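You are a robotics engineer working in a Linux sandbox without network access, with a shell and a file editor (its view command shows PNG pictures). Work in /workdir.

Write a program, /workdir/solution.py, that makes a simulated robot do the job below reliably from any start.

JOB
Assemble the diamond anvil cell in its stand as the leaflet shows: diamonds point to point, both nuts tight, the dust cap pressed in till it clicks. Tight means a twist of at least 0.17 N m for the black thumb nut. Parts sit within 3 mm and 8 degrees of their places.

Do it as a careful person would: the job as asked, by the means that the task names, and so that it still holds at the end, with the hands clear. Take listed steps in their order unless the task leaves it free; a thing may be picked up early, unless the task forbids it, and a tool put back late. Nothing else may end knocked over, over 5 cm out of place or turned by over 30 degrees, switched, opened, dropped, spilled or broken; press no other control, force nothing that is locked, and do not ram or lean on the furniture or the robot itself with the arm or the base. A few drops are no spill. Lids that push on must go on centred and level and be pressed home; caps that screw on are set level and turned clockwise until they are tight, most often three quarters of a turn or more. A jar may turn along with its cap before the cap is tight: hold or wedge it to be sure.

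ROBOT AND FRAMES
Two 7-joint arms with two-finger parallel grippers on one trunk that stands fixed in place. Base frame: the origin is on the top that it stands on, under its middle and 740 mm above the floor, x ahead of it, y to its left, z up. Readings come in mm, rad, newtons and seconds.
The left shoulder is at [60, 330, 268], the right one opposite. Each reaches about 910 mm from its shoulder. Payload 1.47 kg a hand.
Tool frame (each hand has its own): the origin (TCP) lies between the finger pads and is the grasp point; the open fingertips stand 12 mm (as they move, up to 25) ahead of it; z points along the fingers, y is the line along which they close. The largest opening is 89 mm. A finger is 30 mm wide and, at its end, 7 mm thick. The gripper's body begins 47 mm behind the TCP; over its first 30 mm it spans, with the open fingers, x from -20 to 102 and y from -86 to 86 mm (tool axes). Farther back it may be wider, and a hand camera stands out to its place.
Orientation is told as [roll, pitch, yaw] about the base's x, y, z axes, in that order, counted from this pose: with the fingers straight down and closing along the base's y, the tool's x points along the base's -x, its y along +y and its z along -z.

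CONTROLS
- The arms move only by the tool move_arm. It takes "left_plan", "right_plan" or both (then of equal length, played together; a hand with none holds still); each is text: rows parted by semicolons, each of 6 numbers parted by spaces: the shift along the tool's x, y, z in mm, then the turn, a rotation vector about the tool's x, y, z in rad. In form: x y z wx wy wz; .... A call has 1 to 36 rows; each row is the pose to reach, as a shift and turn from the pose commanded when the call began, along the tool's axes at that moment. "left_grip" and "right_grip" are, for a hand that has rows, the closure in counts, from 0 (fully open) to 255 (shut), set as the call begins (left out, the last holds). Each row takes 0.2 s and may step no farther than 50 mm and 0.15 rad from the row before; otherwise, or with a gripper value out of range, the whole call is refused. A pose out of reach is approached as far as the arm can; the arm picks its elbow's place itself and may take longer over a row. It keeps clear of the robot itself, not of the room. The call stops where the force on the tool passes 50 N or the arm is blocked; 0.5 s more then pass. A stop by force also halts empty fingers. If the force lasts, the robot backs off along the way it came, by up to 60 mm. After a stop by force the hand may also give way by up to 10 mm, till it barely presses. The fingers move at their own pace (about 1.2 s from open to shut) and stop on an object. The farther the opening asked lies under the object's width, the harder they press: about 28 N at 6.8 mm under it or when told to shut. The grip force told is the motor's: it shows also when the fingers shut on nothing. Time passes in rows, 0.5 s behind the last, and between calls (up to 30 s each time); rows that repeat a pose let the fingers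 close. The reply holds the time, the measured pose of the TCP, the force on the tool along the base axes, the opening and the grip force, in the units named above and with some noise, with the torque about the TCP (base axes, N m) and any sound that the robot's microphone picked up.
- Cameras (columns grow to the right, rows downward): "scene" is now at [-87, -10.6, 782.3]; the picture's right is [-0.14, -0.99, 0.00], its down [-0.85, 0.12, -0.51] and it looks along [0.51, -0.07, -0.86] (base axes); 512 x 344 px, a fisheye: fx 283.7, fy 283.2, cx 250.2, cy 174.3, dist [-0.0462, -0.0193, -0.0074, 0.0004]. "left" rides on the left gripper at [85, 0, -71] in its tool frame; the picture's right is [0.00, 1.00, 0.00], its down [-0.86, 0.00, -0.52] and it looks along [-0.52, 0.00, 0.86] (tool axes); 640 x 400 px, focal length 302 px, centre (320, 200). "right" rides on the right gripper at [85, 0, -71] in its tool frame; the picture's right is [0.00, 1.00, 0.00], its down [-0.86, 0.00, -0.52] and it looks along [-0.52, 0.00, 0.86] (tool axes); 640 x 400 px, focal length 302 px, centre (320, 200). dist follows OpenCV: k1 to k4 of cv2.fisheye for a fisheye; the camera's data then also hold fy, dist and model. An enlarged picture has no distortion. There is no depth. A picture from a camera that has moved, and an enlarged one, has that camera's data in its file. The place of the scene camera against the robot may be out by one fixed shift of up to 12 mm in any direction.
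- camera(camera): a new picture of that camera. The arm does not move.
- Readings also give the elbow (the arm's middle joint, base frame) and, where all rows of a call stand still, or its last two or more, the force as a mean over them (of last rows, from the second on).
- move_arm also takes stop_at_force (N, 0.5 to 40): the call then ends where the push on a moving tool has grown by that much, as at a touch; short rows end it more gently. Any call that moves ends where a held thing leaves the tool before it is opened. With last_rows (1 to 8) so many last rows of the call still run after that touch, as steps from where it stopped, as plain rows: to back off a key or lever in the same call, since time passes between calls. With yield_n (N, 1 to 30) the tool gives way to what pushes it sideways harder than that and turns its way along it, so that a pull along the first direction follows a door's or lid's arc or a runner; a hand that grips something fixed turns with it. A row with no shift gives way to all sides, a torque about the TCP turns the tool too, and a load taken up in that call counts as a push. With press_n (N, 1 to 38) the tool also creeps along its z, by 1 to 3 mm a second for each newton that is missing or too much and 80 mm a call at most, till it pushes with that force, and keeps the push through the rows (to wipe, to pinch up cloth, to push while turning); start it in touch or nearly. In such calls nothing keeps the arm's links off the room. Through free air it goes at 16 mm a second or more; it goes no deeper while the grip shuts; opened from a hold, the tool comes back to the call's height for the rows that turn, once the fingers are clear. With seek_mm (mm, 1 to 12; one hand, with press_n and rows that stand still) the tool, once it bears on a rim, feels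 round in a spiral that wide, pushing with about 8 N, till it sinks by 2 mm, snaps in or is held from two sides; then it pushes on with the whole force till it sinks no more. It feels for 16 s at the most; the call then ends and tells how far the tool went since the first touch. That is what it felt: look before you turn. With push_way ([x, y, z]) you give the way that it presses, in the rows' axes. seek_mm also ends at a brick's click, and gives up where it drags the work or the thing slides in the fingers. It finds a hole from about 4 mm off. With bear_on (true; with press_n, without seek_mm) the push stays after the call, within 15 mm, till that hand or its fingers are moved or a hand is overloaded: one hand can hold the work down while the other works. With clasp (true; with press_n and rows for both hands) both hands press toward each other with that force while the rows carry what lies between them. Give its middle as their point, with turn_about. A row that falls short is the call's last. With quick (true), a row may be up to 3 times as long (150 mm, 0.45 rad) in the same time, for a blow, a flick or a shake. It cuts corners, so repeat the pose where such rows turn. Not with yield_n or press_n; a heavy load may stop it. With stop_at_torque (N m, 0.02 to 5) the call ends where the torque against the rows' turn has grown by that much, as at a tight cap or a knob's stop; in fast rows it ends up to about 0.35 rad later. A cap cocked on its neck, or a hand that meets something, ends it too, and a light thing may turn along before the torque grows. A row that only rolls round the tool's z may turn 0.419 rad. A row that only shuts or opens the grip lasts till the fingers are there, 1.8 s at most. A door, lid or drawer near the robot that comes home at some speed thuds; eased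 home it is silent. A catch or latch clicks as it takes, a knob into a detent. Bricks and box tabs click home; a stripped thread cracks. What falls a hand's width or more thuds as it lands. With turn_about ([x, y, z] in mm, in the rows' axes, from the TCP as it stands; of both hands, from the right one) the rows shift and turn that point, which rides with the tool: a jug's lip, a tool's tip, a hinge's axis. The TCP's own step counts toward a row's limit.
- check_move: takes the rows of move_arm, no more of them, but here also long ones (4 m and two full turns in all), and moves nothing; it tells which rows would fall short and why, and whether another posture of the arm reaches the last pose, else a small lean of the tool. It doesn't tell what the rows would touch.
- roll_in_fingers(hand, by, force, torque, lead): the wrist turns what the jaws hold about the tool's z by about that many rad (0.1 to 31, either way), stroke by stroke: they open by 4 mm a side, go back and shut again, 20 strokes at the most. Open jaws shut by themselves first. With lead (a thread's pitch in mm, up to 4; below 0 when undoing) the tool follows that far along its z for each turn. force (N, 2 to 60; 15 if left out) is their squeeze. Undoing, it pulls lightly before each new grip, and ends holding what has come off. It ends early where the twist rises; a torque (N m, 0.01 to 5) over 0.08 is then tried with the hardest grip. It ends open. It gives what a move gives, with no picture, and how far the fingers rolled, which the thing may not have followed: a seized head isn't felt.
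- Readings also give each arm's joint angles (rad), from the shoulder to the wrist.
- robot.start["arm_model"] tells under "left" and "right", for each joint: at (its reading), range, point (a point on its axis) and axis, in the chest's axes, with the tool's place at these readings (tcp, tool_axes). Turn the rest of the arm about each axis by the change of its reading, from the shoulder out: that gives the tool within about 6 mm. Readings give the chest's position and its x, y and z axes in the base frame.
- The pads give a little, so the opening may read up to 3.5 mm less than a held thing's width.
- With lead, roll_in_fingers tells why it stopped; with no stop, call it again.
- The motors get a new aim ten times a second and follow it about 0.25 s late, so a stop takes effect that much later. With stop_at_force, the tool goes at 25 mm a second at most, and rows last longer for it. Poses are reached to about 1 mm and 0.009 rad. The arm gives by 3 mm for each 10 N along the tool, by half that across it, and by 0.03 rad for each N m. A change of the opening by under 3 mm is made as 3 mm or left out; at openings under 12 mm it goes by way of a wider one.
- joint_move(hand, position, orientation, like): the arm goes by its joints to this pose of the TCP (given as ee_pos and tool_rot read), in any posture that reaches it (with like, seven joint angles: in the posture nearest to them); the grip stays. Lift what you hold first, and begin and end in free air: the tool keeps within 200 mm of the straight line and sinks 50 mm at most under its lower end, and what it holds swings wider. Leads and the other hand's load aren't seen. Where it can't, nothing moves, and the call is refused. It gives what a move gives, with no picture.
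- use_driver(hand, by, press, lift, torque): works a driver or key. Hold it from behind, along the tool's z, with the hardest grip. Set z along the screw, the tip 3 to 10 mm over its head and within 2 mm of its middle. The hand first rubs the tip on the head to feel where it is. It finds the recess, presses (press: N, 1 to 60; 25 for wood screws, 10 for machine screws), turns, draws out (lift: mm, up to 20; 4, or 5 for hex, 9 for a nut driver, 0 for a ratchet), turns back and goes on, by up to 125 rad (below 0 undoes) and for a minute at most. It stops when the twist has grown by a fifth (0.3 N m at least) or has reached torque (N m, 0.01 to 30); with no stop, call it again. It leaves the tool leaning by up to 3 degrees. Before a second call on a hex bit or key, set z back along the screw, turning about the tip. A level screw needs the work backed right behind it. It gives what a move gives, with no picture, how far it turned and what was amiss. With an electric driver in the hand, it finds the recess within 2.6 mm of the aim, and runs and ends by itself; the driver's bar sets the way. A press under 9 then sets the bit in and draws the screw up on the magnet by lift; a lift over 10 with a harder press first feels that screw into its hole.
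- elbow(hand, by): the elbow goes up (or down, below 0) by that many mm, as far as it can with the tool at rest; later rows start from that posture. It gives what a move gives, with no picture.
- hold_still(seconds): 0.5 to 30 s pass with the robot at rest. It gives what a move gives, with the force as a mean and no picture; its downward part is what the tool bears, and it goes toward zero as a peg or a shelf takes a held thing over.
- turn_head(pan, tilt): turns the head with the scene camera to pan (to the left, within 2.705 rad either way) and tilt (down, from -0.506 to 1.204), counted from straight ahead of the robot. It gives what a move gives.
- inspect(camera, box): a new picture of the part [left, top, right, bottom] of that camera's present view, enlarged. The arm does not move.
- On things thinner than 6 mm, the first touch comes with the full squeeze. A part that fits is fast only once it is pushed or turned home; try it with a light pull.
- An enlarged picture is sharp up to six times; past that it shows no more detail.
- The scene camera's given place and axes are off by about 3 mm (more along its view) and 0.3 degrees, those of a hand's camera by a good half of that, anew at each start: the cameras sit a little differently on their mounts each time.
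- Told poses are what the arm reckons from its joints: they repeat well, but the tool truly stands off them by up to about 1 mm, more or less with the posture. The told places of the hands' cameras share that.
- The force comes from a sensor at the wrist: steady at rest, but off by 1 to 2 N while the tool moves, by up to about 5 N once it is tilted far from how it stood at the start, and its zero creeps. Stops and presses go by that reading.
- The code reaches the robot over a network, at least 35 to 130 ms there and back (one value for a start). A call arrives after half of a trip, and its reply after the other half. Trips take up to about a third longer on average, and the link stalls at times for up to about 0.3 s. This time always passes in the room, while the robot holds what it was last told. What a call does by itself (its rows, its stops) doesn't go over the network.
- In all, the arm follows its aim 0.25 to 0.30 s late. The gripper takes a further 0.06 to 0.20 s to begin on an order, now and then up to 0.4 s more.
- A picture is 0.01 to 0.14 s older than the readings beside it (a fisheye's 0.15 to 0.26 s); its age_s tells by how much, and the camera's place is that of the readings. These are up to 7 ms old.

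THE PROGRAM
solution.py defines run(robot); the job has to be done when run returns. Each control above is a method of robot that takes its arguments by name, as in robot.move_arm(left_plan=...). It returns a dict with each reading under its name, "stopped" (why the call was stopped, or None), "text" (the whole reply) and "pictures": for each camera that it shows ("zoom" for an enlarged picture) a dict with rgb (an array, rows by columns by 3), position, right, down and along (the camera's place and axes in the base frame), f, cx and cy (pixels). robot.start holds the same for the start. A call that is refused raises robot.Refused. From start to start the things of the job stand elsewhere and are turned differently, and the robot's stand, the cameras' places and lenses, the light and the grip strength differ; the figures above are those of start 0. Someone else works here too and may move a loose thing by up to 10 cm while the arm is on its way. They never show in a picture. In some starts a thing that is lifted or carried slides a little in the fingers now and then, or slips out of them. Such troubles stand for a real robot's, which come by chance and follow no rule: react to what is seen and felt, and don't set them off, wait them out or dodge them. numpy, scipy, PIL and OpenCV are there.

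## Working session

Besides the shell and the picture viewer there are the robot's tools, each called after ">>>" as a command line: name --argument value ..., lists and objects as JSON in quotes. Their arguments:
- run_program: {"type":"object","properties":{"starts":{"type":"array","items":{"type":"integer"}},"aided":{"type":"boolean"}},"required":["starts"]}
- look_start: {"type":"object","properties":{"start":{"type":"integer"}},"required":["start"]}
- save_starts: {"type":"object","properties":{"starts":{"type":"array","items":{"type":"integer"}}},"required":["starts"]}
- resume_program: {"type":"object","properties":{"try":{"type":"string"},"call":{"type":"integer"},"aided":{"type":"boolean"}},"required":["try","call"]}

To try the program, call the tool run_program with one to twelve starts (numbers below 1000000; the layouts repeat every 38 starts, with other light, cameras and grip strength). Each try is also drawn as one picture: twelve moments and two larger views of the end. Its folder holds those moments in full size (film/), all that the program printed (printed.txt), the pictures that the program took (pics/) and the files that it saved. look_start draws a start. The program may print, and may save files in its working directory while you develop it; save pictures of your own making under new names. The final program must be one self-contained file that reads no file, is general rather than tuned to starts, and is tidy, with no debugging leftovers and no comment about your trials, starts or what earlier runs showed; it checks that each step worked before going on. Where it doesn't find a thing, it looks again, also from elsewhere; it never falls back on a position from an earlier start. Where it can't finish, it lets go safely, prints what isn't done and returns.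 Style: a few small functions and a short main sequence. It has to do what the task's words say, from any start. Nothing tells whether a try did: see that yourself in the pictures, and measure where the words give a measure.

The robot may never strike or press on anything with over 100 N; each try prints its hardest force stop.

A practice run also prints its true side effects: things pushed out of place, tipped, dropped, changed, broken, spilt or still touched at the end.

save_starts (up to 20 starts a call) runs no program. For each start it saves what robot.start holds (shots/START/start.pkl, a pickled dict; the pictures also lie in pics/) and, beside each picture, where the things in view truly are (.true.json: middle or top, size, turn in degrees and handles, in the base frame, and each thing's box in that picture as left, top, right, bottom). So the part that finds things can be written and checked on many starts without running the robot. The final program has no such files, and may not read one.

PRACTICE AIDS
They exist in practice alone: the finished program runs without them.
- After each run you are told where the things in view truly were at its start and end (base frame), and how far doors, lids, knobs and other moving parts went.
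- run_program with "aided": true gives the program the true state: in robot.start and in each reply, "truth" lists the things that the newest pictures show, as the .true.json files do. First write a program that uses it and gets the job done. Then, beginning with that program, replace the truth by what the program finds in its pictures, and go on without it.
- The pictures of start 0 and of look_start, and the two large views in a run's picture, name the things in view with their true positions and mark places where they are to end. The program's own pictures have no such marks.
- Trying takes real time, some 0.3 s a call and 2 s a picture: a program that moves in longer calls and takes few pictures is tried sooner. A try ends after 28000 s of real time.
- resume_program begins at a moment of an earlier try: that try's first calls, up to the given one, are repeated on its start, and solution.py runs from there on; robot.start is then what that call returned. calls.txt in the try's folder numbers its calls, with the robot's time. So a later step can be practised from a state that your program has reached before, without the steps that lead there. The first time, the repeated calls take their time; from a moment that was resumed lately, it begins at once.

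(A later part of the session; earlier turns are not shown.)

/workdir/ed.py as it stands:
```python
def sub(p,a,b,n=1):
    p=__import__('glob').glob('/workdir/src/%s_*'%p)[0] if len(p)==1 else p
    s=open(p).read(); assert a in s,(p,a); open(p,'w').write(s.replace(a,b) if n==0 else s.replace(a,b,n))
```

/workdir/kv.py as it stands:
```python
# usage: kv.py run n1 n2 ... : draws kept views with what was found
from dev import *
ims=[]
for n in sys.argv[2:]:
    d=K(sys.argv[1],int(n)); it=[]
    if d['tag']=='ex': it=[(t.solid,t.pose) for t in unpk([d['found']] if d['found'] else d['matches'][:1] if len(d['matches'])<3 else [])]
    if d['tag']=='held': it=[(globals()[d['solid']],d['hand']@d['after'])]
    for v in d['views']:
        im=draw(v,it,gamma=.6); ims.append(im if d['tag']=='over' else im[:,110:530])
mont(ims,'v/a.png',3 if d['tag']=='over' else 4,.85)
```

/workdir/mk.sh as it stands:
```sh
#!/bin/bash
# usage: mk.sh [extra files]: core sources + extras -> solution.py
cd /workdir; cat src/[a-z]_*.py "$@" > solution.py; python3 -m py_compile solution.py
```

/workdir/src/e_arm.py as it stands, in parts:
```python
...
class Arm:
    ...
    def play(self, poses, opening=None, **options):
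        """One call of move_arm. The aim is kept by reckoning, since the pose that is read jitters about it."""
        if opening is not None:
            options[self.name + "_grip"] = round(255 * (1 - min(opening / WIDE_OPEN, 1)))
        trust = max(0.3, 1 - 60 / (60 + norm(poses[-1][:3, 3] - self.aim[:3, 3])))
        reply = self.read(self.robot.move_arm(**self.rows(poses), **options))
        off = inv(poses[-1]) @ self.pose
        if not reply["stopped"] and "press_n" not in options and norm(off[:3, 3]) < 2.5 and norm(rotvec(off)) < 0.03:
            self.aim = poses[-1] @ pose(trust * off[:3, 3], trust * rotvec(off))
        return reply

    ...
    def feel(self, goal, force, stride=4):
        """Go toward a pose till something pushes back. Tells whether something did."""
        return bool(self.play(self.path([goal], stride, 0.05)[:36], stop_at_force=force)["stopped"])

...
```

>>> run_program --starts '[15,17,2,1]' --aided true

```text
start 15: the program ran to its end; ended at 853 s after 449 calls; force stops 0; side effects: none; picture: runs/017_start15/film.png
truly, at the start (base frame, mm): blue loading stand middle [310.0, -52.0, 13.0], turned -6.0 degrees; studded platen middle [382.0, 119.0, 46.0], turned 92.0 degrees; drilled platen middle [268.0, 191.0, 13.0], turned 65.0 degrees; copper gasket ring middle [232.0, -248.0, 15.0], turned -126.0 degrees; guide pin middle [371.0, -184.0, 38.0], turned 90.0 degrees; blue spring stack middle [401.0, -279.0, 13.0], turned -1.0 degrees; guide pin middle [370.0, -232.0, 38.0], turned 90.0 degrees; black thumb nut middle [352.0, -293.0, 16.0], turned -24.0 degrees; black thumb nut middle [378.0, -353.0, 16.0], turned 35.0 degrees; sponge middle [480.0, -601.0, 126.0]; anvil cell leaflet middle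 [591.0, -81.0, 133.0], turned -94.0 degrees; sponge middle [589.0, -611.0, 126.0]; lint-free cloth middle [287.0, -581.0, 111.0], its own corners [[376.0, -654.0, 111.0], [359.0, -497.0, 112.0], [203.0, -511.0, 113.0], [219.0, -667.0, 111.0]], 100% lying open; platen board middle [324.0, 117.0, 4.0], turned -88.0 degrees; service report middle [511.0, -805.0, 110.0], its own corners [[406.0, -730.0, 110.0], [405.0, -878.0, 110.0], [615.0, -880.0, 110.0], [616.0, -732.0, 111.0]], 100% lying open; anvil board middle [306.0, -255.0, 11.0], turned -90.0 degrees
truly, at the end (base frame, mm): blue loading stand middle [310.0, -52.0, 13.0], turned -6.0 degrees; brass rocker middle [310.0, -51.0, 33.0], turned 45.0 degrees; studded platen middle [310.0, -51.0, 57.0], turned 174.0 degrees; drilled platen middle [268.0, 191.0, 13.0], turned 65.0 degrees; diamond anvil middle [310.0, -52.0, 61.0], turned 61.0 degrees; copper gasket ring middle [310.0, -51.0, 52.0], turned -137.0 degrees; guide pin middle [325.0, -33.0, 52.0], turned -111.0 degrees; blue spring stack middle [401.0, -279.0, 13.0], turned -1.0 degrees; guide pin middle [154.0, 104.0, 4.0], turned 75.0 degrees; blue spring stack middle [340.0, -335.0, 13.0], turned -94.0 degrees; black thumb nut middle [352.0, -293.0, 16.0], turned -24.0 degrees; black thumb nut middle [378.0, -353.0, 16.0], turned 35.0 degrees; red dust cap middle [209.0, -347.0, 17.0], turned 167.0 degrees; lint-free cloth middle [287.0, -581.0, 111.0], its own corners [[376.0, -654.0, 111.0], [359.0, -497.0, 112.0], [203.0, -511.0, 113.0], [219.0, -667.0, 111.0]], 100% lying open; sponge middle [480.0, -601.0, 126.0]; blue lab t-shirt middle [535.0, 336.0, 48.0], its own corners (two of the hem, then the upper outer ends) [[536.0, 430.0, 8.0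], [553.0, 324.0, 6.0], [413.0, 428.0, 16.0], [601.0, 399.0, 5.0]], the middle of its top edge [492.0, 229.0, 8.0], 12% lying open
guide pin: it is not in sight
guide pin: it is not in sight
guide pin: it does not go into its seat
guide pin: the right arm stopped in row 19 (right hand): the arm was blocked (forearm on something outside); the commanded pose is now the measured on
guide pin: the right arm fell short
Not done: guide pin
Not done: guide pin
Not done: drilled platen
Not done: spring stack
Not done: spring stack
Not done: thumb nut
Not done: thumb nut
Not done: dust cap

start 17: the program ran to its end; ended at 1163 s after 661 calls; force stops 1, the hardest at 62 N; side effects: none; picture: runs/017_start17/film.png
truly, at the start (base frame, mm): blue loading stand middle [374.0, -76.0, 13.0], turned -75.0 degrees; diamond anvil middle [337.0, -160.0, 8.0], turned 175.0 degrees; studded platen middle [386.0, 89.0, 46.0], turned 140.0 degrees; drilled platen middle [226.0, 173.0, 11.0], turned -76.0 degrees; copper gasket ring middle [263.0, -249.0, 15.0], turned 40.0 degrees; guide pin middle [382.0, -213.0, 38.0], turned 86.0 degrees; blue spring stack middle [421.0, -319.0, 7.0], turned -95.0 degrees; guide pin middle [379.0, -261.0, 38.0], turned 86.0 degrees; blue spring stack middle [428.0, -228.0, 5.0], turned 122.0 degrees; black thumb nut middle [376.0, -309.0, 16.0], turned 86.0 degrees; black thumb nut middle [389.0, -393.0, 11.0], turned -156.0 degrees; anvil cell leaflet middle [575.0, -45.0, 133.0], turned -92.0 degrees; sponge middle [511.0, -620.0, 126.0]; platen board middle [340.0, 109.0, 4.0], turned -94.0 degrees; lint-free cloth middle [318.0, -605.0, 111.0], its own corners [[408.0, -675.0, 111.0], [388.0, -519.0, 112.0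], [232.0, -536.0, 113.0], [252.0, -692.0, 111.0]], 100% lying open; anvil board middle [313.0, -280.0, 11.0], turned -94.0 degrees
truly, at the end (base frame, mm): blue loading stand middle [375.0, -77.0, 13.0], turned -75.0 degrees; studded platen middle [374.0, -77.0, 57.0], turned 105.0 degrees; drilled platen middle [373.0, -76.0, 71.0], turned -75.0 degrees; blue spring stack middle [421.0, -319.0, 7.0], turned -95.0 degrees; guide pin middle [354.0, -65.0, 52.0], turned 120.0 degrees; blue spring stack middle [428.0, -228.0, 5.0], turned 122.0 degrees; black thumb nut middle [376.0, -309.0, 16.0], turned 86.0 degrees; black thumb nut middle [389.0, -393.0, 11.0], turned -156.0 degrees; red dust cap middle [240.0, -399.0, 9.0], turned 172.0 degrees; lint-free cloth middle [318.0, -605.0, 111.0], its own corners [[408.0, -675.0, 111.0], [388.0, -519.0, 112.0], [232.0, -536.0, 113.0], [252.0, -692.0, 111.0]], 100% lying open; sponge middle [511.0, -620.0, 126.0]; blue lab t-shirt middle [543.0, 318.0, 48.0], its own corners (two of the hem, then the upper outer ends) [[541.0, 413.0, 8.0], [561.0, 307.0, 6.0], [419.0, 407.0, 16.0], [607.0, 383.0, 5.0]], the middle of its top edge [503.0, 210.0, 8.0], 12% lying open; laundry basket middle [520.0, 312.0, 45.0], turned 176.0 degrees; platen board middle [340.0, 109.0, 4.0], turned -94.0 degrees; lint-free cloth middle [304.0, -804.0, 111.0], its own corners [[385.0, -885.0, 114.0], [385.0, -727.0, 111.0], [227.0, -726.0, 112.0], [228.0, -883.0, 111.0]], 100% lying open; sponge middle [620.0, -627.0, 126.0]
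studded platen: the right arm fell short
studded platen: the right arm fell short
studded platen: the right arm fell short
studded platen: the right arm stopped in row 3 (right hand): the force on the tool passed its limit at 62 N (the readings are from after the stop); th
studded platen: the right arm fell short
brass rocker: the right arm fell short
brass rocker: the right arm stopped in row 9 (right hand): the arm was blocked (upper arm on something outside); the commanded pose is now the measure
brass rocker: the fingers did not close on it
drilled platen: it is not in sight
drilled platen: the fingers met something on the way down
drilled platen: the fingers met something on the way down
drilled platen: the right arm fell short
drilled platen: the right arm stopped in row 2 (right hand): the held thing left the tool; the commanded pose is now the measured one
drilled platen: it is not in sight
Not done: drilled platen
Not done: spring stack
Not done: spring stack
Not done: thumb nut
Not done: thumb nut
Not done: dust cap

start 2: the program crashed; ended at 824 s after 455 calls; force stops 2, the hardest at 61 N; side effects: none; picture: runs/017_start2/film.png
truly, at the start (base frame, mm): blue loading stand middle [203.0, -51.0, 13.0], turned 19.0 degrees; brass rocker middle [150.0, -150.0, 11.0], turned 9.0 degrees; studded platen middle [275.0, 156.0, 46.0], turned -88.0 degrees; drilled platen middle [177.0, 176.0, 12.0], turned 41.0 degrees; copper gasket ring middle [156.0, -210.0, 15.0], turned 3.0 degrees; guide pin middle [317.0, -193.0, 38.0], turned 84.0 degrees; blue spring stack middle [363.0, -294.0, 5.0], turned 154.0 degrees; guide pin middle [312.0, -241.0, 38.0], turned 84.0 degrees; black thumb nut middle [349.0, -369.0, 8.0],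 turned -84.0 degrees; black thumb nut middle [281.0, -338.0, 16.0], turned 98.0 degrees; sponge middle [433.0, -604.0, 126.0]; anvil cell leaflet middle [520.0, -81.0, 133.0], turned -89.0 degrees; lint-free cloth middle [241.0, -583.0, 111.0], its own corners [[329.0, -656.0, 111.0], [314.0, -499.0, 112.0], [157.0, -512.0, 113.0], [172.0, -668.0, 111.0]], 100% lying open; sponge middle [543.0, -614.0, 126.0]; platen board middle [293.0, 118.0, 4.0], turned -94.0 degrees; anvil board middle [246.0, -259.0, 11.0], turned -96.0 degrees
truly, at the end (base frame, mm): blue loading stand middle [203.0, -50.0, 13.0], turned 18.0 degrees; brass rocker middle [203.0, -50.0, 33.0], turned 30.0 degrees; studded platen middle [203.0, -49.0, 57.0], turned 18.0 degrees; drilled platen middle [204.0, -50.0, 71.0], turned -162.0 degrees; diamond anvil middle [203.0, -50.0, 60.0], turned 73.0 degrees; guide pin middle [213.0, -29.0, 52.0], turned 55.0 degrees; blue spring stack middle [363.0, -294.0, 5.0], turned 154.0 degrees; guide pin middle [192.0, -71.0, 52.0], turned -145.0 degrees; blue spring stack middle [236.0, -356.0, 13.0], turned 62.0 degrees; black thumb nut middle [349.0, -369.0, 8.0], turned -84.0 degrees; black thumb nut middle [281.0, -338.0, 16.0], turned 98.0 degrees; red dust cap middle [76.0, -255.0, 9.0], turned -105.0 degrees; anvil board middle [246.0, -259.0, 11.0], turned -96.0 degrees; blue lab t-shirt middle [493.0, 333.0, 48.0], its own corners (two of the hem, then the upper outer ends) [[495.0, 428.0, 8.0], [511.0, 321.0, 6.0], [372.0, 426.0, 16.0], [560.0, 396.0, 5.0]], the middle of its top edge [450.0, 226.0, 8.0], 12% lying open; laundry basket middle [470.0, 327.0, 45.0], turned 174.0 degrees; platen board middle [293.0, 118.0, 4.0], turned -94.0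 degrees
drilled platen: it is not in sight
drilled platen: the right arm stopped in row 30 (right hand): the force on the tool passed its limit at 61 N (the readings are from after the stop); t
drilled platen: the right arm stopped in row 18 (right hand): the force on the tool passed its limit at 50 N (the readings are from after the stop); t
drilled platen: the right arm stopped in row 7 (right hand): the arm was blocked (upper arm on something outside); the commanded pose is now the measu
drilled platen: the right arm stopped in row 3 (right hand): the arm was blocked (upper arm on something outside); the commanded pose is now the measu
drilled platen: the right arm stopped in row 3 (right hand): the arm was blocked (upper arm on something outside); the commanded pose is now the measu
Traceback (most recent call last):
  File "solution.py", line 1206, in <lambda>
    new=lambda *a,**k:f(old,*a,**k)
                      ~^^^^^^^^^^^^
  File "solution.py", line 1252, in _
    try: old(SPY)
         ~~~^^^^^
  File "solution.py", line 1164, in run
    bench.use(None)
    ~~~~~~~~~^^^^^^
  File "solution.py", line 744, in use
    other.go(*self.route(other, PARKED[other.name]))
    ~~~~~~~~^^^^^^^^^^^^^^^^^^^^^^^^^^^^^^^^^^^^^^^^
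  File "solution.py", line 605, in go
    raise Trouble(f"the {self.name} arm {self.reply['stopped']}")
<run_path>.Trouble: the right arm stopped in row 4 (right hand): the arm was blocked (upper arm on something outside); the commanded pose is now the measured one

start 1: the program ran to its end; ended at 1051 s after 577 calls; force stops 0; side effects: none; picture: runs/017_start1/film.png
truly, at the start (base frame, mm): blue loading stand middle [344.0, 4.0, 13.0], turned -6.0 degrees; diamond anvil middle [326.0, -166.0, 16.0], turned 90.0 degrees; studded platen middle [377.0, 152.0, 46.0], turned 90.0 degrees; drilled platen middle [208.0, 127.0, 12.0], turned -99.0 degrees; diamond anvil middle [326.0, -214.0, 18.0], turned 90.0 degrees; copper gasket ring middle [207.0, -127.0, 7.0], turned 134.0 degrees; guide pin middle [382.0, -166.0, 38.0], turned 90.0 degrees; blue spring stack middle [321.0, -350.0, 5.0], turned 51.0 degrees; guide pin middle [382.0, -214.0, 38.0], turned 90.0 degrees; blue spring stack middle [428.0, -231.0, 7.0], turned -94.0 degrees; black thumb nut middle [382.0, -262.0, 16.0], turned 90.0 degrees; black thumb nut middle [406.0, -107.0, 8.0], turned -166.0 degrees; anvil board middle [318.0, -238.0, 11.0], turned -90.0 degrees; anvil cell leaflet middle [568.0, -3.0, 133.0], turned -92.0 degrees; lint-free cloth middle [344.0, -561.0, 111.0], its own corners [[439.0, -625.0, 111.0], [409.0, -471.0, 112.0], [254.0, -499.0, 113.0], [284.0, -653.0, 111.0]], 100% lying open; platen board middle [319.0, 152.0, 4.0], turned -90.0 degrees
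truly, at the end (base frame, mm): blue loading stand middle [344.0, 4.0, 13.0], turned -6.0 degrees; brass rocker middle [345.0, 4.0, 33.0], turned 0.0 degrees; studded platen middle [344.0, 5.0, 57.0], turned 174.0 degrees; drilled platen middle [345.0, 5.0, 71.0], turned -6.0 degrees; diamond anvil middle [346.0, 4.0, 60.0], turned 64.0 degrees; guide pin middle [363.0, 20.0, 52.0], turned 169.0 degrees; blue spring stack middle [321.0, -350.0, 5.0], turned 51.0 degrees; guide pin middle [326.0, -10.0, 52.0], turned -171.0 degrees; blue spring stack middle [428.0, -231.0, 7.0], turned -94.0 degrees; black thumb nut middle [382.0, -262.0, 16.0], turned 90.0 degrees; red dust cap middle [222.0, -335.0, 17.0], turned 175.0 degrees; lint-free cloth middle [344.0, -561.0, 111.0], its own corners [[439.0, -625.0, 111.0], [409.0, -471.0, 112.0], [254.0, -499.0, 113.0], [284.0, -653.0, 111.0]], 100% lying open; sponge middle [538.0, -563.0, 126.0]; blue lab t-shirt middle [507.0, 375.0, 48.0], its own corners (two of the hem, then the upper outer ends) [[499.0, 469.0, 8.0], [526.0, 364.0, 6.0], [377.0, 455.0, 16.0], [567.0, 444.0, 5.0]], the middle of its top edge [474.0, 264.0, 8.0], 12% lying open; laundry basket middle [484.0, 367.0, 45.0], turned 180.0 degrees; platen board middle [319.0, 152.0, 4.0], turned -90.0 degrees
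copper gasket: the fingers did not close on it
drilled platen: it is not in sight
drilled platen: the fingers met something on the way down
drilled platen: it is not in sight
drilled platen: it is not in sight
drilled platen: the fingers met something on the way down
drilled platen: it is not in sight
Not done: drilled platen
Not done: spring stack
Not done: spring stack
Not done: thumb nut
Not done: thumb nut
Not done: dust cap
```

```bash
cd /workdir; tail -qn1 runs/017*/log.txt
```

```text
end t 1050.6 real 1356 cpu 147
end t 852.7 real 1134 cpu 110
end t 1163.4 real 1376 cpu 172
```

```bash
cd /workdir
lg(){ sed -n "/$2/,\$p" runs/$1/log.txt | sed -E 's/move_arm //; s/stop_at_force/sf/; s/ +/ /g; s/; the commanded.*//; s/\{\}//g' | cut -c1-190; }; lg 017_start15 '== step 5' | head -70
```

```text
== step 5 PIN call 259 t 472.4 real 600 cpu 88
 examine k35 [ 370.9 -183.3 38.2] -> PIN [ 370.7 -183.2 38. ] t0 h-0 err [-0.3 0.8 0. ] true t0 | PIN:72/0.85 PIN:72/0.85
 pick_up right cost 0.4 [ 370.7 -183.2 81.2] lean [-0. 0.] yaw -153 hold phi 0 at [ 0. 0. 43.2] w8 direct True 1s
 #269 {'sf': 5} [371.0, -183.3, 81.4] F [0.7, 0.2, -0.2] w 14.4 
 insert right cost 0.3 [328. -36.1 95.3] lean [0.2 0.1] yaw -66 0s
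 in hand k36 [-4.5 -0.5 1.1] [-1. 10.6 -0.3] err [ 2. -4.8 -1.3] true t1 PIN:35/0.77
 stand k37 [-0.3 0.1 -0. ] 0.03
 insert right cost 1.2 [323.8 -24. 94.8] lean [-10. -3.2] yaw -67 0s
 #278 {'sf': 4} [323.8, -23.3, 97.6] F [1.0, -0.2, 0.7] w 8.0 {'stopped': 'touch'}
 #279 {'press_n': 8, 'seek_mm': 3} [324.2, -24.2, 91.9] F [0.8, -2.4, 7.8] w 7.6 {'the right tool went since the first touch': [0.9, -1.8, -5.5]}
 #280 {'sf': 4} [324.3, -24.6, 91.9] F [0.2, -0.3, 0.0] w 7.6 {'stopped': 'touch'}
== step 5 PIN call 282 t 524.5 real 685 cpu 89
 examine k38 [327.3 -37.7 48.8] -> None | PIN:-20/0.26x PIN:-7/0.30x
!! guide pin: it is not in sight
look round k39
 examine k40 [ 370.7 -183.1 38. ] -> None | PIN:-10/0.27x
 examine k41 [ 237.5 -150. 8. ] -> None | PIN:15/0.47x
 examine k42 [ 297.5 -152.5 8. ] -> None | PIN:-16/0.27x
 examine k43 [ 377.5 -152.5 8. ] -> None | PIN:-3/0.33x
 examine k44 [327.2 -37. 56. ] -> PIN [326. -32.8 52.4] t9 h115 err [-0. 0.2 0.4] true t9 | PIN:59/0.76
== step 5 PIN call 332 t 609.2 real 773 cpu 98
 examine k45 [326. -32.8 52.4] -> PIN [325.9 -32.9 52. ] t9 h115 err [-0.1 0.1 -0. ] true t9 | PIN:5/0.37x PIN:66/0.82
 pick_up right cost 0.5 [323.2 -26.9 94.7] lean [-8. -3.7] yaw -125 hold phi 0 at [ 0. 0. 43.2] w8 direct True 1s
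 #342 {'sf': 5} [322.6, -27.0, 94.4] F [0.4, 0.3, -0.1] w 14.0 
 insert right cost 0.7 [327.2 -37.1 94.7] lean [-0.1 -0.1] yaw -66 0s
 in hand k46 [-5.1 -0.4 1.7] [-1.2 10.8 -0.3] err [ 1.9 -4.5 -2.3] true t1 PIN:36/0.78
 stand k47 [ 0.4 0.8 -0. ] 0.04
 insert right cost 1.3 [323.5 -23.7 94.6] lean [-10.5 -3.4] yaw -66 0s
 #351 {'sf': 4} [323.3, -23.4, 95.6] F [0.7, 0.2, -0.1] w 7.6 {'stopped': 'touch'}
== step 5 PIN call 353 t 642.0 real 816 cpu 99
 examine k48 [327.4 -35.8 52.9] -> None | PIN:-25/0.24x PIN:-22/0.20x
!! guide pin: it is not in sight
look round k49
 examine k50 [ 370.7 -183.1 38. ] -> None | PIN:-14/0.24x
 examine k51 [ 335. -152.5 8. ] -> None | PIN:-17/0.27x
 examine k52 [ 275. -150. 8.] -> None | PIN:0/0.35x
 examine k53 [325. 47.5 4. ] -> None | PIN:-12/0.28x
 examine k54 [327.1 -37. 56. ] -> None | PIN:4/0.37x
== step 5 PIN call 404 t 730.5 real 907 cpu 108
 examine k55 [ 370.7 -231.4 38.7] -> PIN [ 370.3 -231.3 37.8] t0 h0 err [ 0.3 0.7 -0.2] true t0 | PIN:74/0.87 PIN:74/0.87
 pick_up right cost 0.4 [ 370.3 -231.3 81. ] lean [-0. 0.] yaw -163 hold phi 0 at [ 0. 0. 43.2] w8 direct True 1s
 #415 {'sf': 5} [370.4, -231.0, 81.0] F [0.5, 0.6, -0.7] w 13.6 
 insert right cost 0.4 [327. -36.9 95.2] lean [0.2 0.2] yaw -66 0s
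 in hand k56 [-4.4 -0.6 1.1] [-1. 10. 0.] err [ 1.9 -4.2 -1. ] true t1 PIN:36/0.79
 stand k57 [ 0.2 0.7 -0. ] -0.05
 insert right cost 1.2 [323.6 -24.6 94.8] lean [-9.3 -3. ] yaw -66 0s
 #424 {'sf': 4} [323.4, -24.6, 106.5] F [1.5, -0.2, -0.1] w 7.6 {'stopped': 'touch'}
 #425 {'press_n': 8, 'seek_mm': 3} [323.7, -22.9, 105.4] F [0.6, -0.4, 6.7] w 7.6 {'the right tool went since the first touch': [-0.4, 0.5, -0.7]}
 #426 {'sf': 4} [324.2, -23.1, 105.8] F [1.1, -0.5, 1.9] w 7.6 {'stopped': 'touch'}
 #427 {'press_n': 8, 'seek_mm': 3} [326.0, -23.8, 106.2] F [-1.3, 0.6, 8.7] w 7.6 {'the right tool went since the first touch': [1.9, -0.2, 0.2]}
 #428 {'sf': 4} [325.8, -25.0, 106.5] F [0.2, 0.1, 1.6] w 7.6 {'stopped': 'touch'}
 #429 {'press_n': 8, 'seek_mm': 3} [326.8, -27.8, 106.6] F [-0.2, 1.0, 6.6] w 7.6 {'the right tool went since the first touch': [0.0, -2.5, 0.1]}
!! guide pin: it does not go into its seat
 no: right hand would fall short: row 6 (row 6: the arm would meet the robot's body; short by 5.0 mm and 0.052 rad; another posture of the arm re
 no: right hand would fall short: row 6, 7, 8, 9 (row 6: the arm would meet the robot's body; short by 23.0 mm and 0.314 rad; another posture of 
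 no: right hand would fall short: row 6, 7, 8, 9, 10 (row 6: the arm would meet the robot's body; short by 5.0 mm and 0.052 rad; another posture 
 no: right hand would fall short: row 6 (row 6: the arm would meet the robot's body; short by 10.0 mm and 0.087 rad; another posture of the arm r
 no: right hand would fall short: row 6, 7, 8, 9 (row 6: the arm would meet the robot's body; short by 36.0 mm and 0.367 rad; another posture of 
 no: right hand would fall short: row 7, 8, 9, 10 (row 7: the arm would meet the robot's body; short by 47.0 mm and 0.349 rad; another posture of
 no: right hand would fall short: row 7, 8, 9, 10 (row 7: the arm would meet the robot's body; short by 30.0 mm and 0.227 rad; another posture of
 set_down right cost 13.1 [186.8 108.5 28.5] lean [35. 60.6] yaw -30 0s
 #439  [183.9, 104.0, 96.2] F [1.4, 0.7, -1.0] w 7.6 {'stopped': 'stopped in row 19 (right hand): the arm was blocked (forearm on something outside)
!! guide pin: the right arm stopped in row 19 (right hand): the arm was blocked (forearm on something outside)
 #440  [183.9, 104.0, 96.2] F [1.1, 0.7, -0.8] w 7.6 {'hardest press of base, trunk or arm so far': '33 N', 'stops so far': 1}
 set_down right cost 11.9 [115.3 113.9 28.5] lean [-18.1 -67.6] yaw 165 0s
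 #442  [117.4, 113.9, 300.2] F [-0.4, 0.7, -1.8] w 7.6 {'hardest press of base, trunk or arm so far': '33 N', 'stops so far': 1}
 #443  [114.5, 113.7, 58.4] F [-0.2, 0.8, -1.7] w 7.6 {'hardest press of base, trunk or arm so far': '33 N', 'stops so far': 1}
 #444 {'sf': 4} [114.9, 113.9, 34.2] F [-0.9, 0.7, -0.3] w 7.6 {'hardest press of base, trunk or arm so far': '33 N', 'stops so far': 1}
 #445 {'sf': 3} [115.4, 114.1, 23.5] F [0.7, 0.1, 0.4] w 7.6 {'stopped': 'touch', 'hardest press of base, trunk or arm so far': '33 N', 'stops so far': 1}
 #446  [115.2, 114.2, 23.5] F [-0.4, 0.9, -1.5] w 13.6 {'hardest press of base, trunk or arm so far': '33 N', 'stops so far': 1}
```

```bash
cd /workdir && cat > lg <<'E'
#!/bin/bash
sed -n "/$2/,\$p" /workdir/runs/$1/log.txt | sed -E "s/move_arm //; s/stop_at_force/sf/; s/ +/ /g; s/; the commanded.*//; s/,? ?'hardest press[^}]*//; s/\{\}//g; s/(right|left) hand would fall short: [^(]*//; s/'stopped': //; s/the (right|left) tool went since the first touch/went/" | awk '/^ no:/{n++; if(n>1) next} !/^ no:/{if(n>1) print " (" n " no)"; n=0} {print}' | cut -c1-${W:-170}
E
chmod +x lg; ./lg 017_start17 'mount left' | grep -v "examine.*err" | head -70
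```

```text
mount left [-0.8 -2.2 2.5] [-1.2 0.9 -2.9] [374.3 -76.4 -0. ] t0 h-75
!! studded platen: the right arm fell short
!! studded platen: the right arm fell short
look round k6
!! studded platen: the right arm fell short
 #88  [250.3, -425.7, 163.8] F [0.1, -4.2, 13.8] w 88.1 {'stopped in row 3 (right hand): the force on the tool passed its limit at 62 N (the readings are from after the s
!! studded platen: the right arm stopped in row 3 (right hand): the force on the tool passed its limit at 62 N (the readings are from after the stop)
 #89  [327.0, -500.9, 311.1] F [0.0, -0.3, 0.0] w 88.8 {'stops so far': '1, the hardest at 62 N'}
!! studded platen: the right arm fell short
 #90  [329.7, -499.6, 319.9] F [0.3, 0.2, 0.1] w 88.8 {'stops so far': '1, the hardest at 62 N'}
 #91  [395.9, 136.9, 299.0] F [-0.4, 0.2, -0.2] w 88.8 {'stops so far': '1, the hardest at 62 N'}
 #93  [286.6, 86.8, 300.4] F [-0.1, 0.1, 0.1] w 88.8 {'stops so far': '1, the hardest at 62 N'}
 #95  [286.2, 13.8, 300.2] F [-0.4, 0.0, -0.3] w 88.8 {'stops so far': '1, the hardest at 62 N'}
 #97  [330.3, 330.0, 278.7] F [-0.1, 0.1, -0.2] w 88.8 {'stops so far': '1, the hardest at 62 N'}
 #98  [416.2, -232.6, 299.9] F [0.2, -0.2, 0.1] w 88.8 {'stops so far': '1, the hardest at 62 N'}
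 #100  [286.1, -213.6, 299.9] F [0.5, 0.0, -0.1] w 88.8 {'stops so far': '1, the hardest at 62 N'}
 #102  [233.0, -174.3, 300.5] F [0.6, -0.1, 0.0] w 88.8 {'stops so far': '1, the hardest at 62 N'}
look round k7
 #105  [265.8, -393.5, 146.1] F [0.3, -0.2, -0.2] w 88.8 {'stops so far': '1, the hardest at 62 N'}
 #108  [227.4, -377.0, 147.1] F [0.3, 0.2, -0.1] w 88.8 {'stops so far': '1, the hardest at 62 N'}
 #111  [213.1, -168.2, 146.7] F [0.1, -0.1, -0.4] w 88.8 {'stops so far': '1, the hardest at 62 N'}
 #114  [239.9, -201.9, 146.8] F [0.5, 0.0, 0.0] w 88.8 {'stops so far': '1, the hardest at 62 N'}
 #117  [275.5, -223.3, 153.5] F [0.4, 0.1, -0.3] w 88.8 {'stops so far': '1, the hardest at 62 N'}
 #120  [288.4, -263.6, 152.7] F [0.0, 0.0, -0.2] w 88.8 {'stops so far': '1, the hardest at 62 N'}
 #123  [444.1, -202.5, 147.2] F [0.2, 0.1, -0.1] w 88.8 {'stops so far': '1, the hardest at 62 N'}
 #126  [453.3, -245.0, 146.3] F [0.2, -0.3, 0.0] w 88.8 {'stops so far': '1, the hardest at 62 N'}
 #129  [397.4, -290.1, 153.8] F [0.4, -0.1, -0.4] w 88.8 {'stops so far': '1, the hardest at 62 N'}
 #132  [396.8, -333.8, 153.4] F [0.4, -0.1, -0.2] w 88.8 {'stops so far': '1, the hardest at 62 N'}
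 #135  [443.8, -299.2, 146.4] F [0.1, -0.2, -0.3] w 88.8 {'stops so far': '1, the hardest at 62 N'}
 #138  [442.1, -341.9, 146.7] F [0.3, 0.1, -0.3] w 88.8 {'stops so far': '1, the hardest at 62 N'}
 #141  [413.7, -382.5, 146.3] F [0.0, 0.1, -0.2] w 88.8 {'stops so far': '1, the hardest at 62 N'}
 #144  [402.7, -423.5, 146.6] F [0.3, 0.0, -0.1] w 88.8 {'stops so far': '1, the hardest at 62 N'}
 #147  [337.9, -232.8, 153.6] F [0.2, 0.0, -0.3] w 88.8 {'stops so far': '1, the hardest at 62 N'}
 #150  [347.2, -274.5, 154.1] F [0.0, 0.0, -0.1] w 88.8 {'stops so far': '1, the hardest at 62 N'}
 #153  [343.6, -128.8, 146.9] F [0.0, -0.2, -0.1] w 88.8 {'stops so far': '1, the hardest at 62 N'}
 #156  [365.0, -167.1, 146.2] F [-0.1, 0.1, -0.2] w 88.8 {'stops so far': '1, the hardest at 62 N'}
== step 0 STUDDED call 157 t 321.3 real 374 cpu 74
 #158  [330.1, -500.0, 320.0] F [0.2, 0.0, 0.0] w 88.8 {'stops so far': '1, the hardest at 62 N'}
 #160  [415.7, 91.9, 147.9] F [-0.1, 0.2, -0.2] w 88.8 {'stops so far': '1, the hardest at 62 N'}
 #163  [388.3, 59.5, 147.7] F [0.2, 0.2, -0.2] w 88.8 {'stops so far': '1, the hardest at 62 N'}
 pick_up left cost 0.1 [385.6 89.2 36.3] lean [0. 0.1] yaw 141 hold phi 0 at [ 0. 0. 28.3] w48 direct True 0s
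 #166  [385.2, 89.0, 85.8] F [0.1, 0.1, 0.0] w 54.1 {'stops so far': '1, the hardest at 62 N'}
 #167  [386.0, 89.1, 56.5] F [-0.1, 0.2, -0.2] w 54.1 {'stops so far': '1, the hardest at 62 N'}
 #168 {'sf': 5} [385.5, 89.8, 36.2] F [0.3, 0.0, 0.0] w 54.1 {'stops so far': '1, the hardest at 62 N'}
 #169  [385.7, 89.8, 36.3] F [-0.1, -0.1, 0.0] w 47.9 {'stops so far': '1, the hardest at 62 N'}
 #170  [385.6, 90.0, 60.9] F [0.1, 0.2, -4.2] w 47.9 {'stops so far': '1, the hardest at 62 N'}
 insert left cost 0.1 [373.9 -76.4 47.4] lean [0.1 0.2] yaw 105 0s
 #172  [363.1, -38.7, 194.2] F [0.2, 0.1, -4.2] w 47.9 {'stops so far': '1, the hardest at 62 N'}
 in hand k18 [-0.1 -0.3 -0.2] [-0.1 -0. 0.1] err [ 0.3 0.2 -0. ] true t1 STUDDED:150/0.75
 stand k19 [ 0.5 0.3 -0. ] -0.11
 insert left cost 0.1 [374.1 -76.2 47.2] lean [0.1 0.1] yaw 105 0s
 #176  [373.3, -75.7, 62.9] F [0.2, 0.2, -4.1] w 47.9 {'stops so far': '1, the hardest at 62 N'}
 #177 {'sf': 4} [374.1, -76.2, 47.6] F [0.0, 0.6, -2.0] w 47.9 {'touch', 'stops so far': '1, the hardest at 62 N'}
 #178  [374.1, -76.2, 47.5] F [0.2, 0.0, -0.1] w 54.1 {'stops so far': '1, the hardest at 62 N'}
 #179  [373.7, -76.5, 67.5] F [0.1, 0.1, 0.0] w 54.1 {'stops so far': '1, the hardest at 62 N'}
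== step 0 STUDDED call 179 t 361.7 real 434 cpu 75
 #180  [330.4, 330.6, 279.4] F [-0.1, 0.1, 0.0] w 54.1 {'stops so far': '1, the hardest at 62 N'}
 #182  [378.7, -46.0, 159.5] F [0.2, -0.1, 0.0] w 88.8 {'stops so far': '1, the hardest at 62 N'}
 #185  [403.9, -82.1, 158.6] F [0.1, 0.1, 0.0] w 88.8 {'stops so far': '1, the hardest at 62 N'}
== step 1 ROCKER call 186 t 373.9 real 447 cpu 76
 #188  [213.8, -166.2, 149.6] F [0.2, 0.2, -0.5] w 88.8 {'stops so far': '1, the hardest at 62 N'}
 #191  [240.8, -200.1, 149.9] F [-0.2, -0.2, 0.0] w 88.8 {'stops so far': '1, the hardest at 62 N'}
 no: (row 4: joint 2, 4 at its end (1 is at the shoulder); short by 89.0 mm and 0.0 rad; no clear posture reac
 (12 no)
 pick_up right cost 4.6 [ 199.4 -198.1 36.8] lean [-11.3 -43.8] yaw 144 hold phi 15 at [-12.3 0. 26.5] w22 direct True 6s
 #206  [193.3, -208.9, 104.4] F [0.5, -0.3, 0.8] w 28.1 {'stops so far': '1, the hardest at 62 N'}
!! brass rocker: the right arm fell short
 #207  [239.2, -306.5, 259.3] F [0.4, -0.4, 0.2] w 28.1 {'stopped in row 9 (right hand): the arm was blocked (upper arm on something outside)
!! brass rocker: the right arm stopped in row 9 (right hand): the arm was blocked (upper arm on something outside)
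 #208  [329.5, -500.8, 319.2] F [-0.1, 0.1, -0.1] w 28.1 {'the right upper arm leant on something, up to 12 N': '', 'stops so far': '2, the hardest at 62 N'}
```

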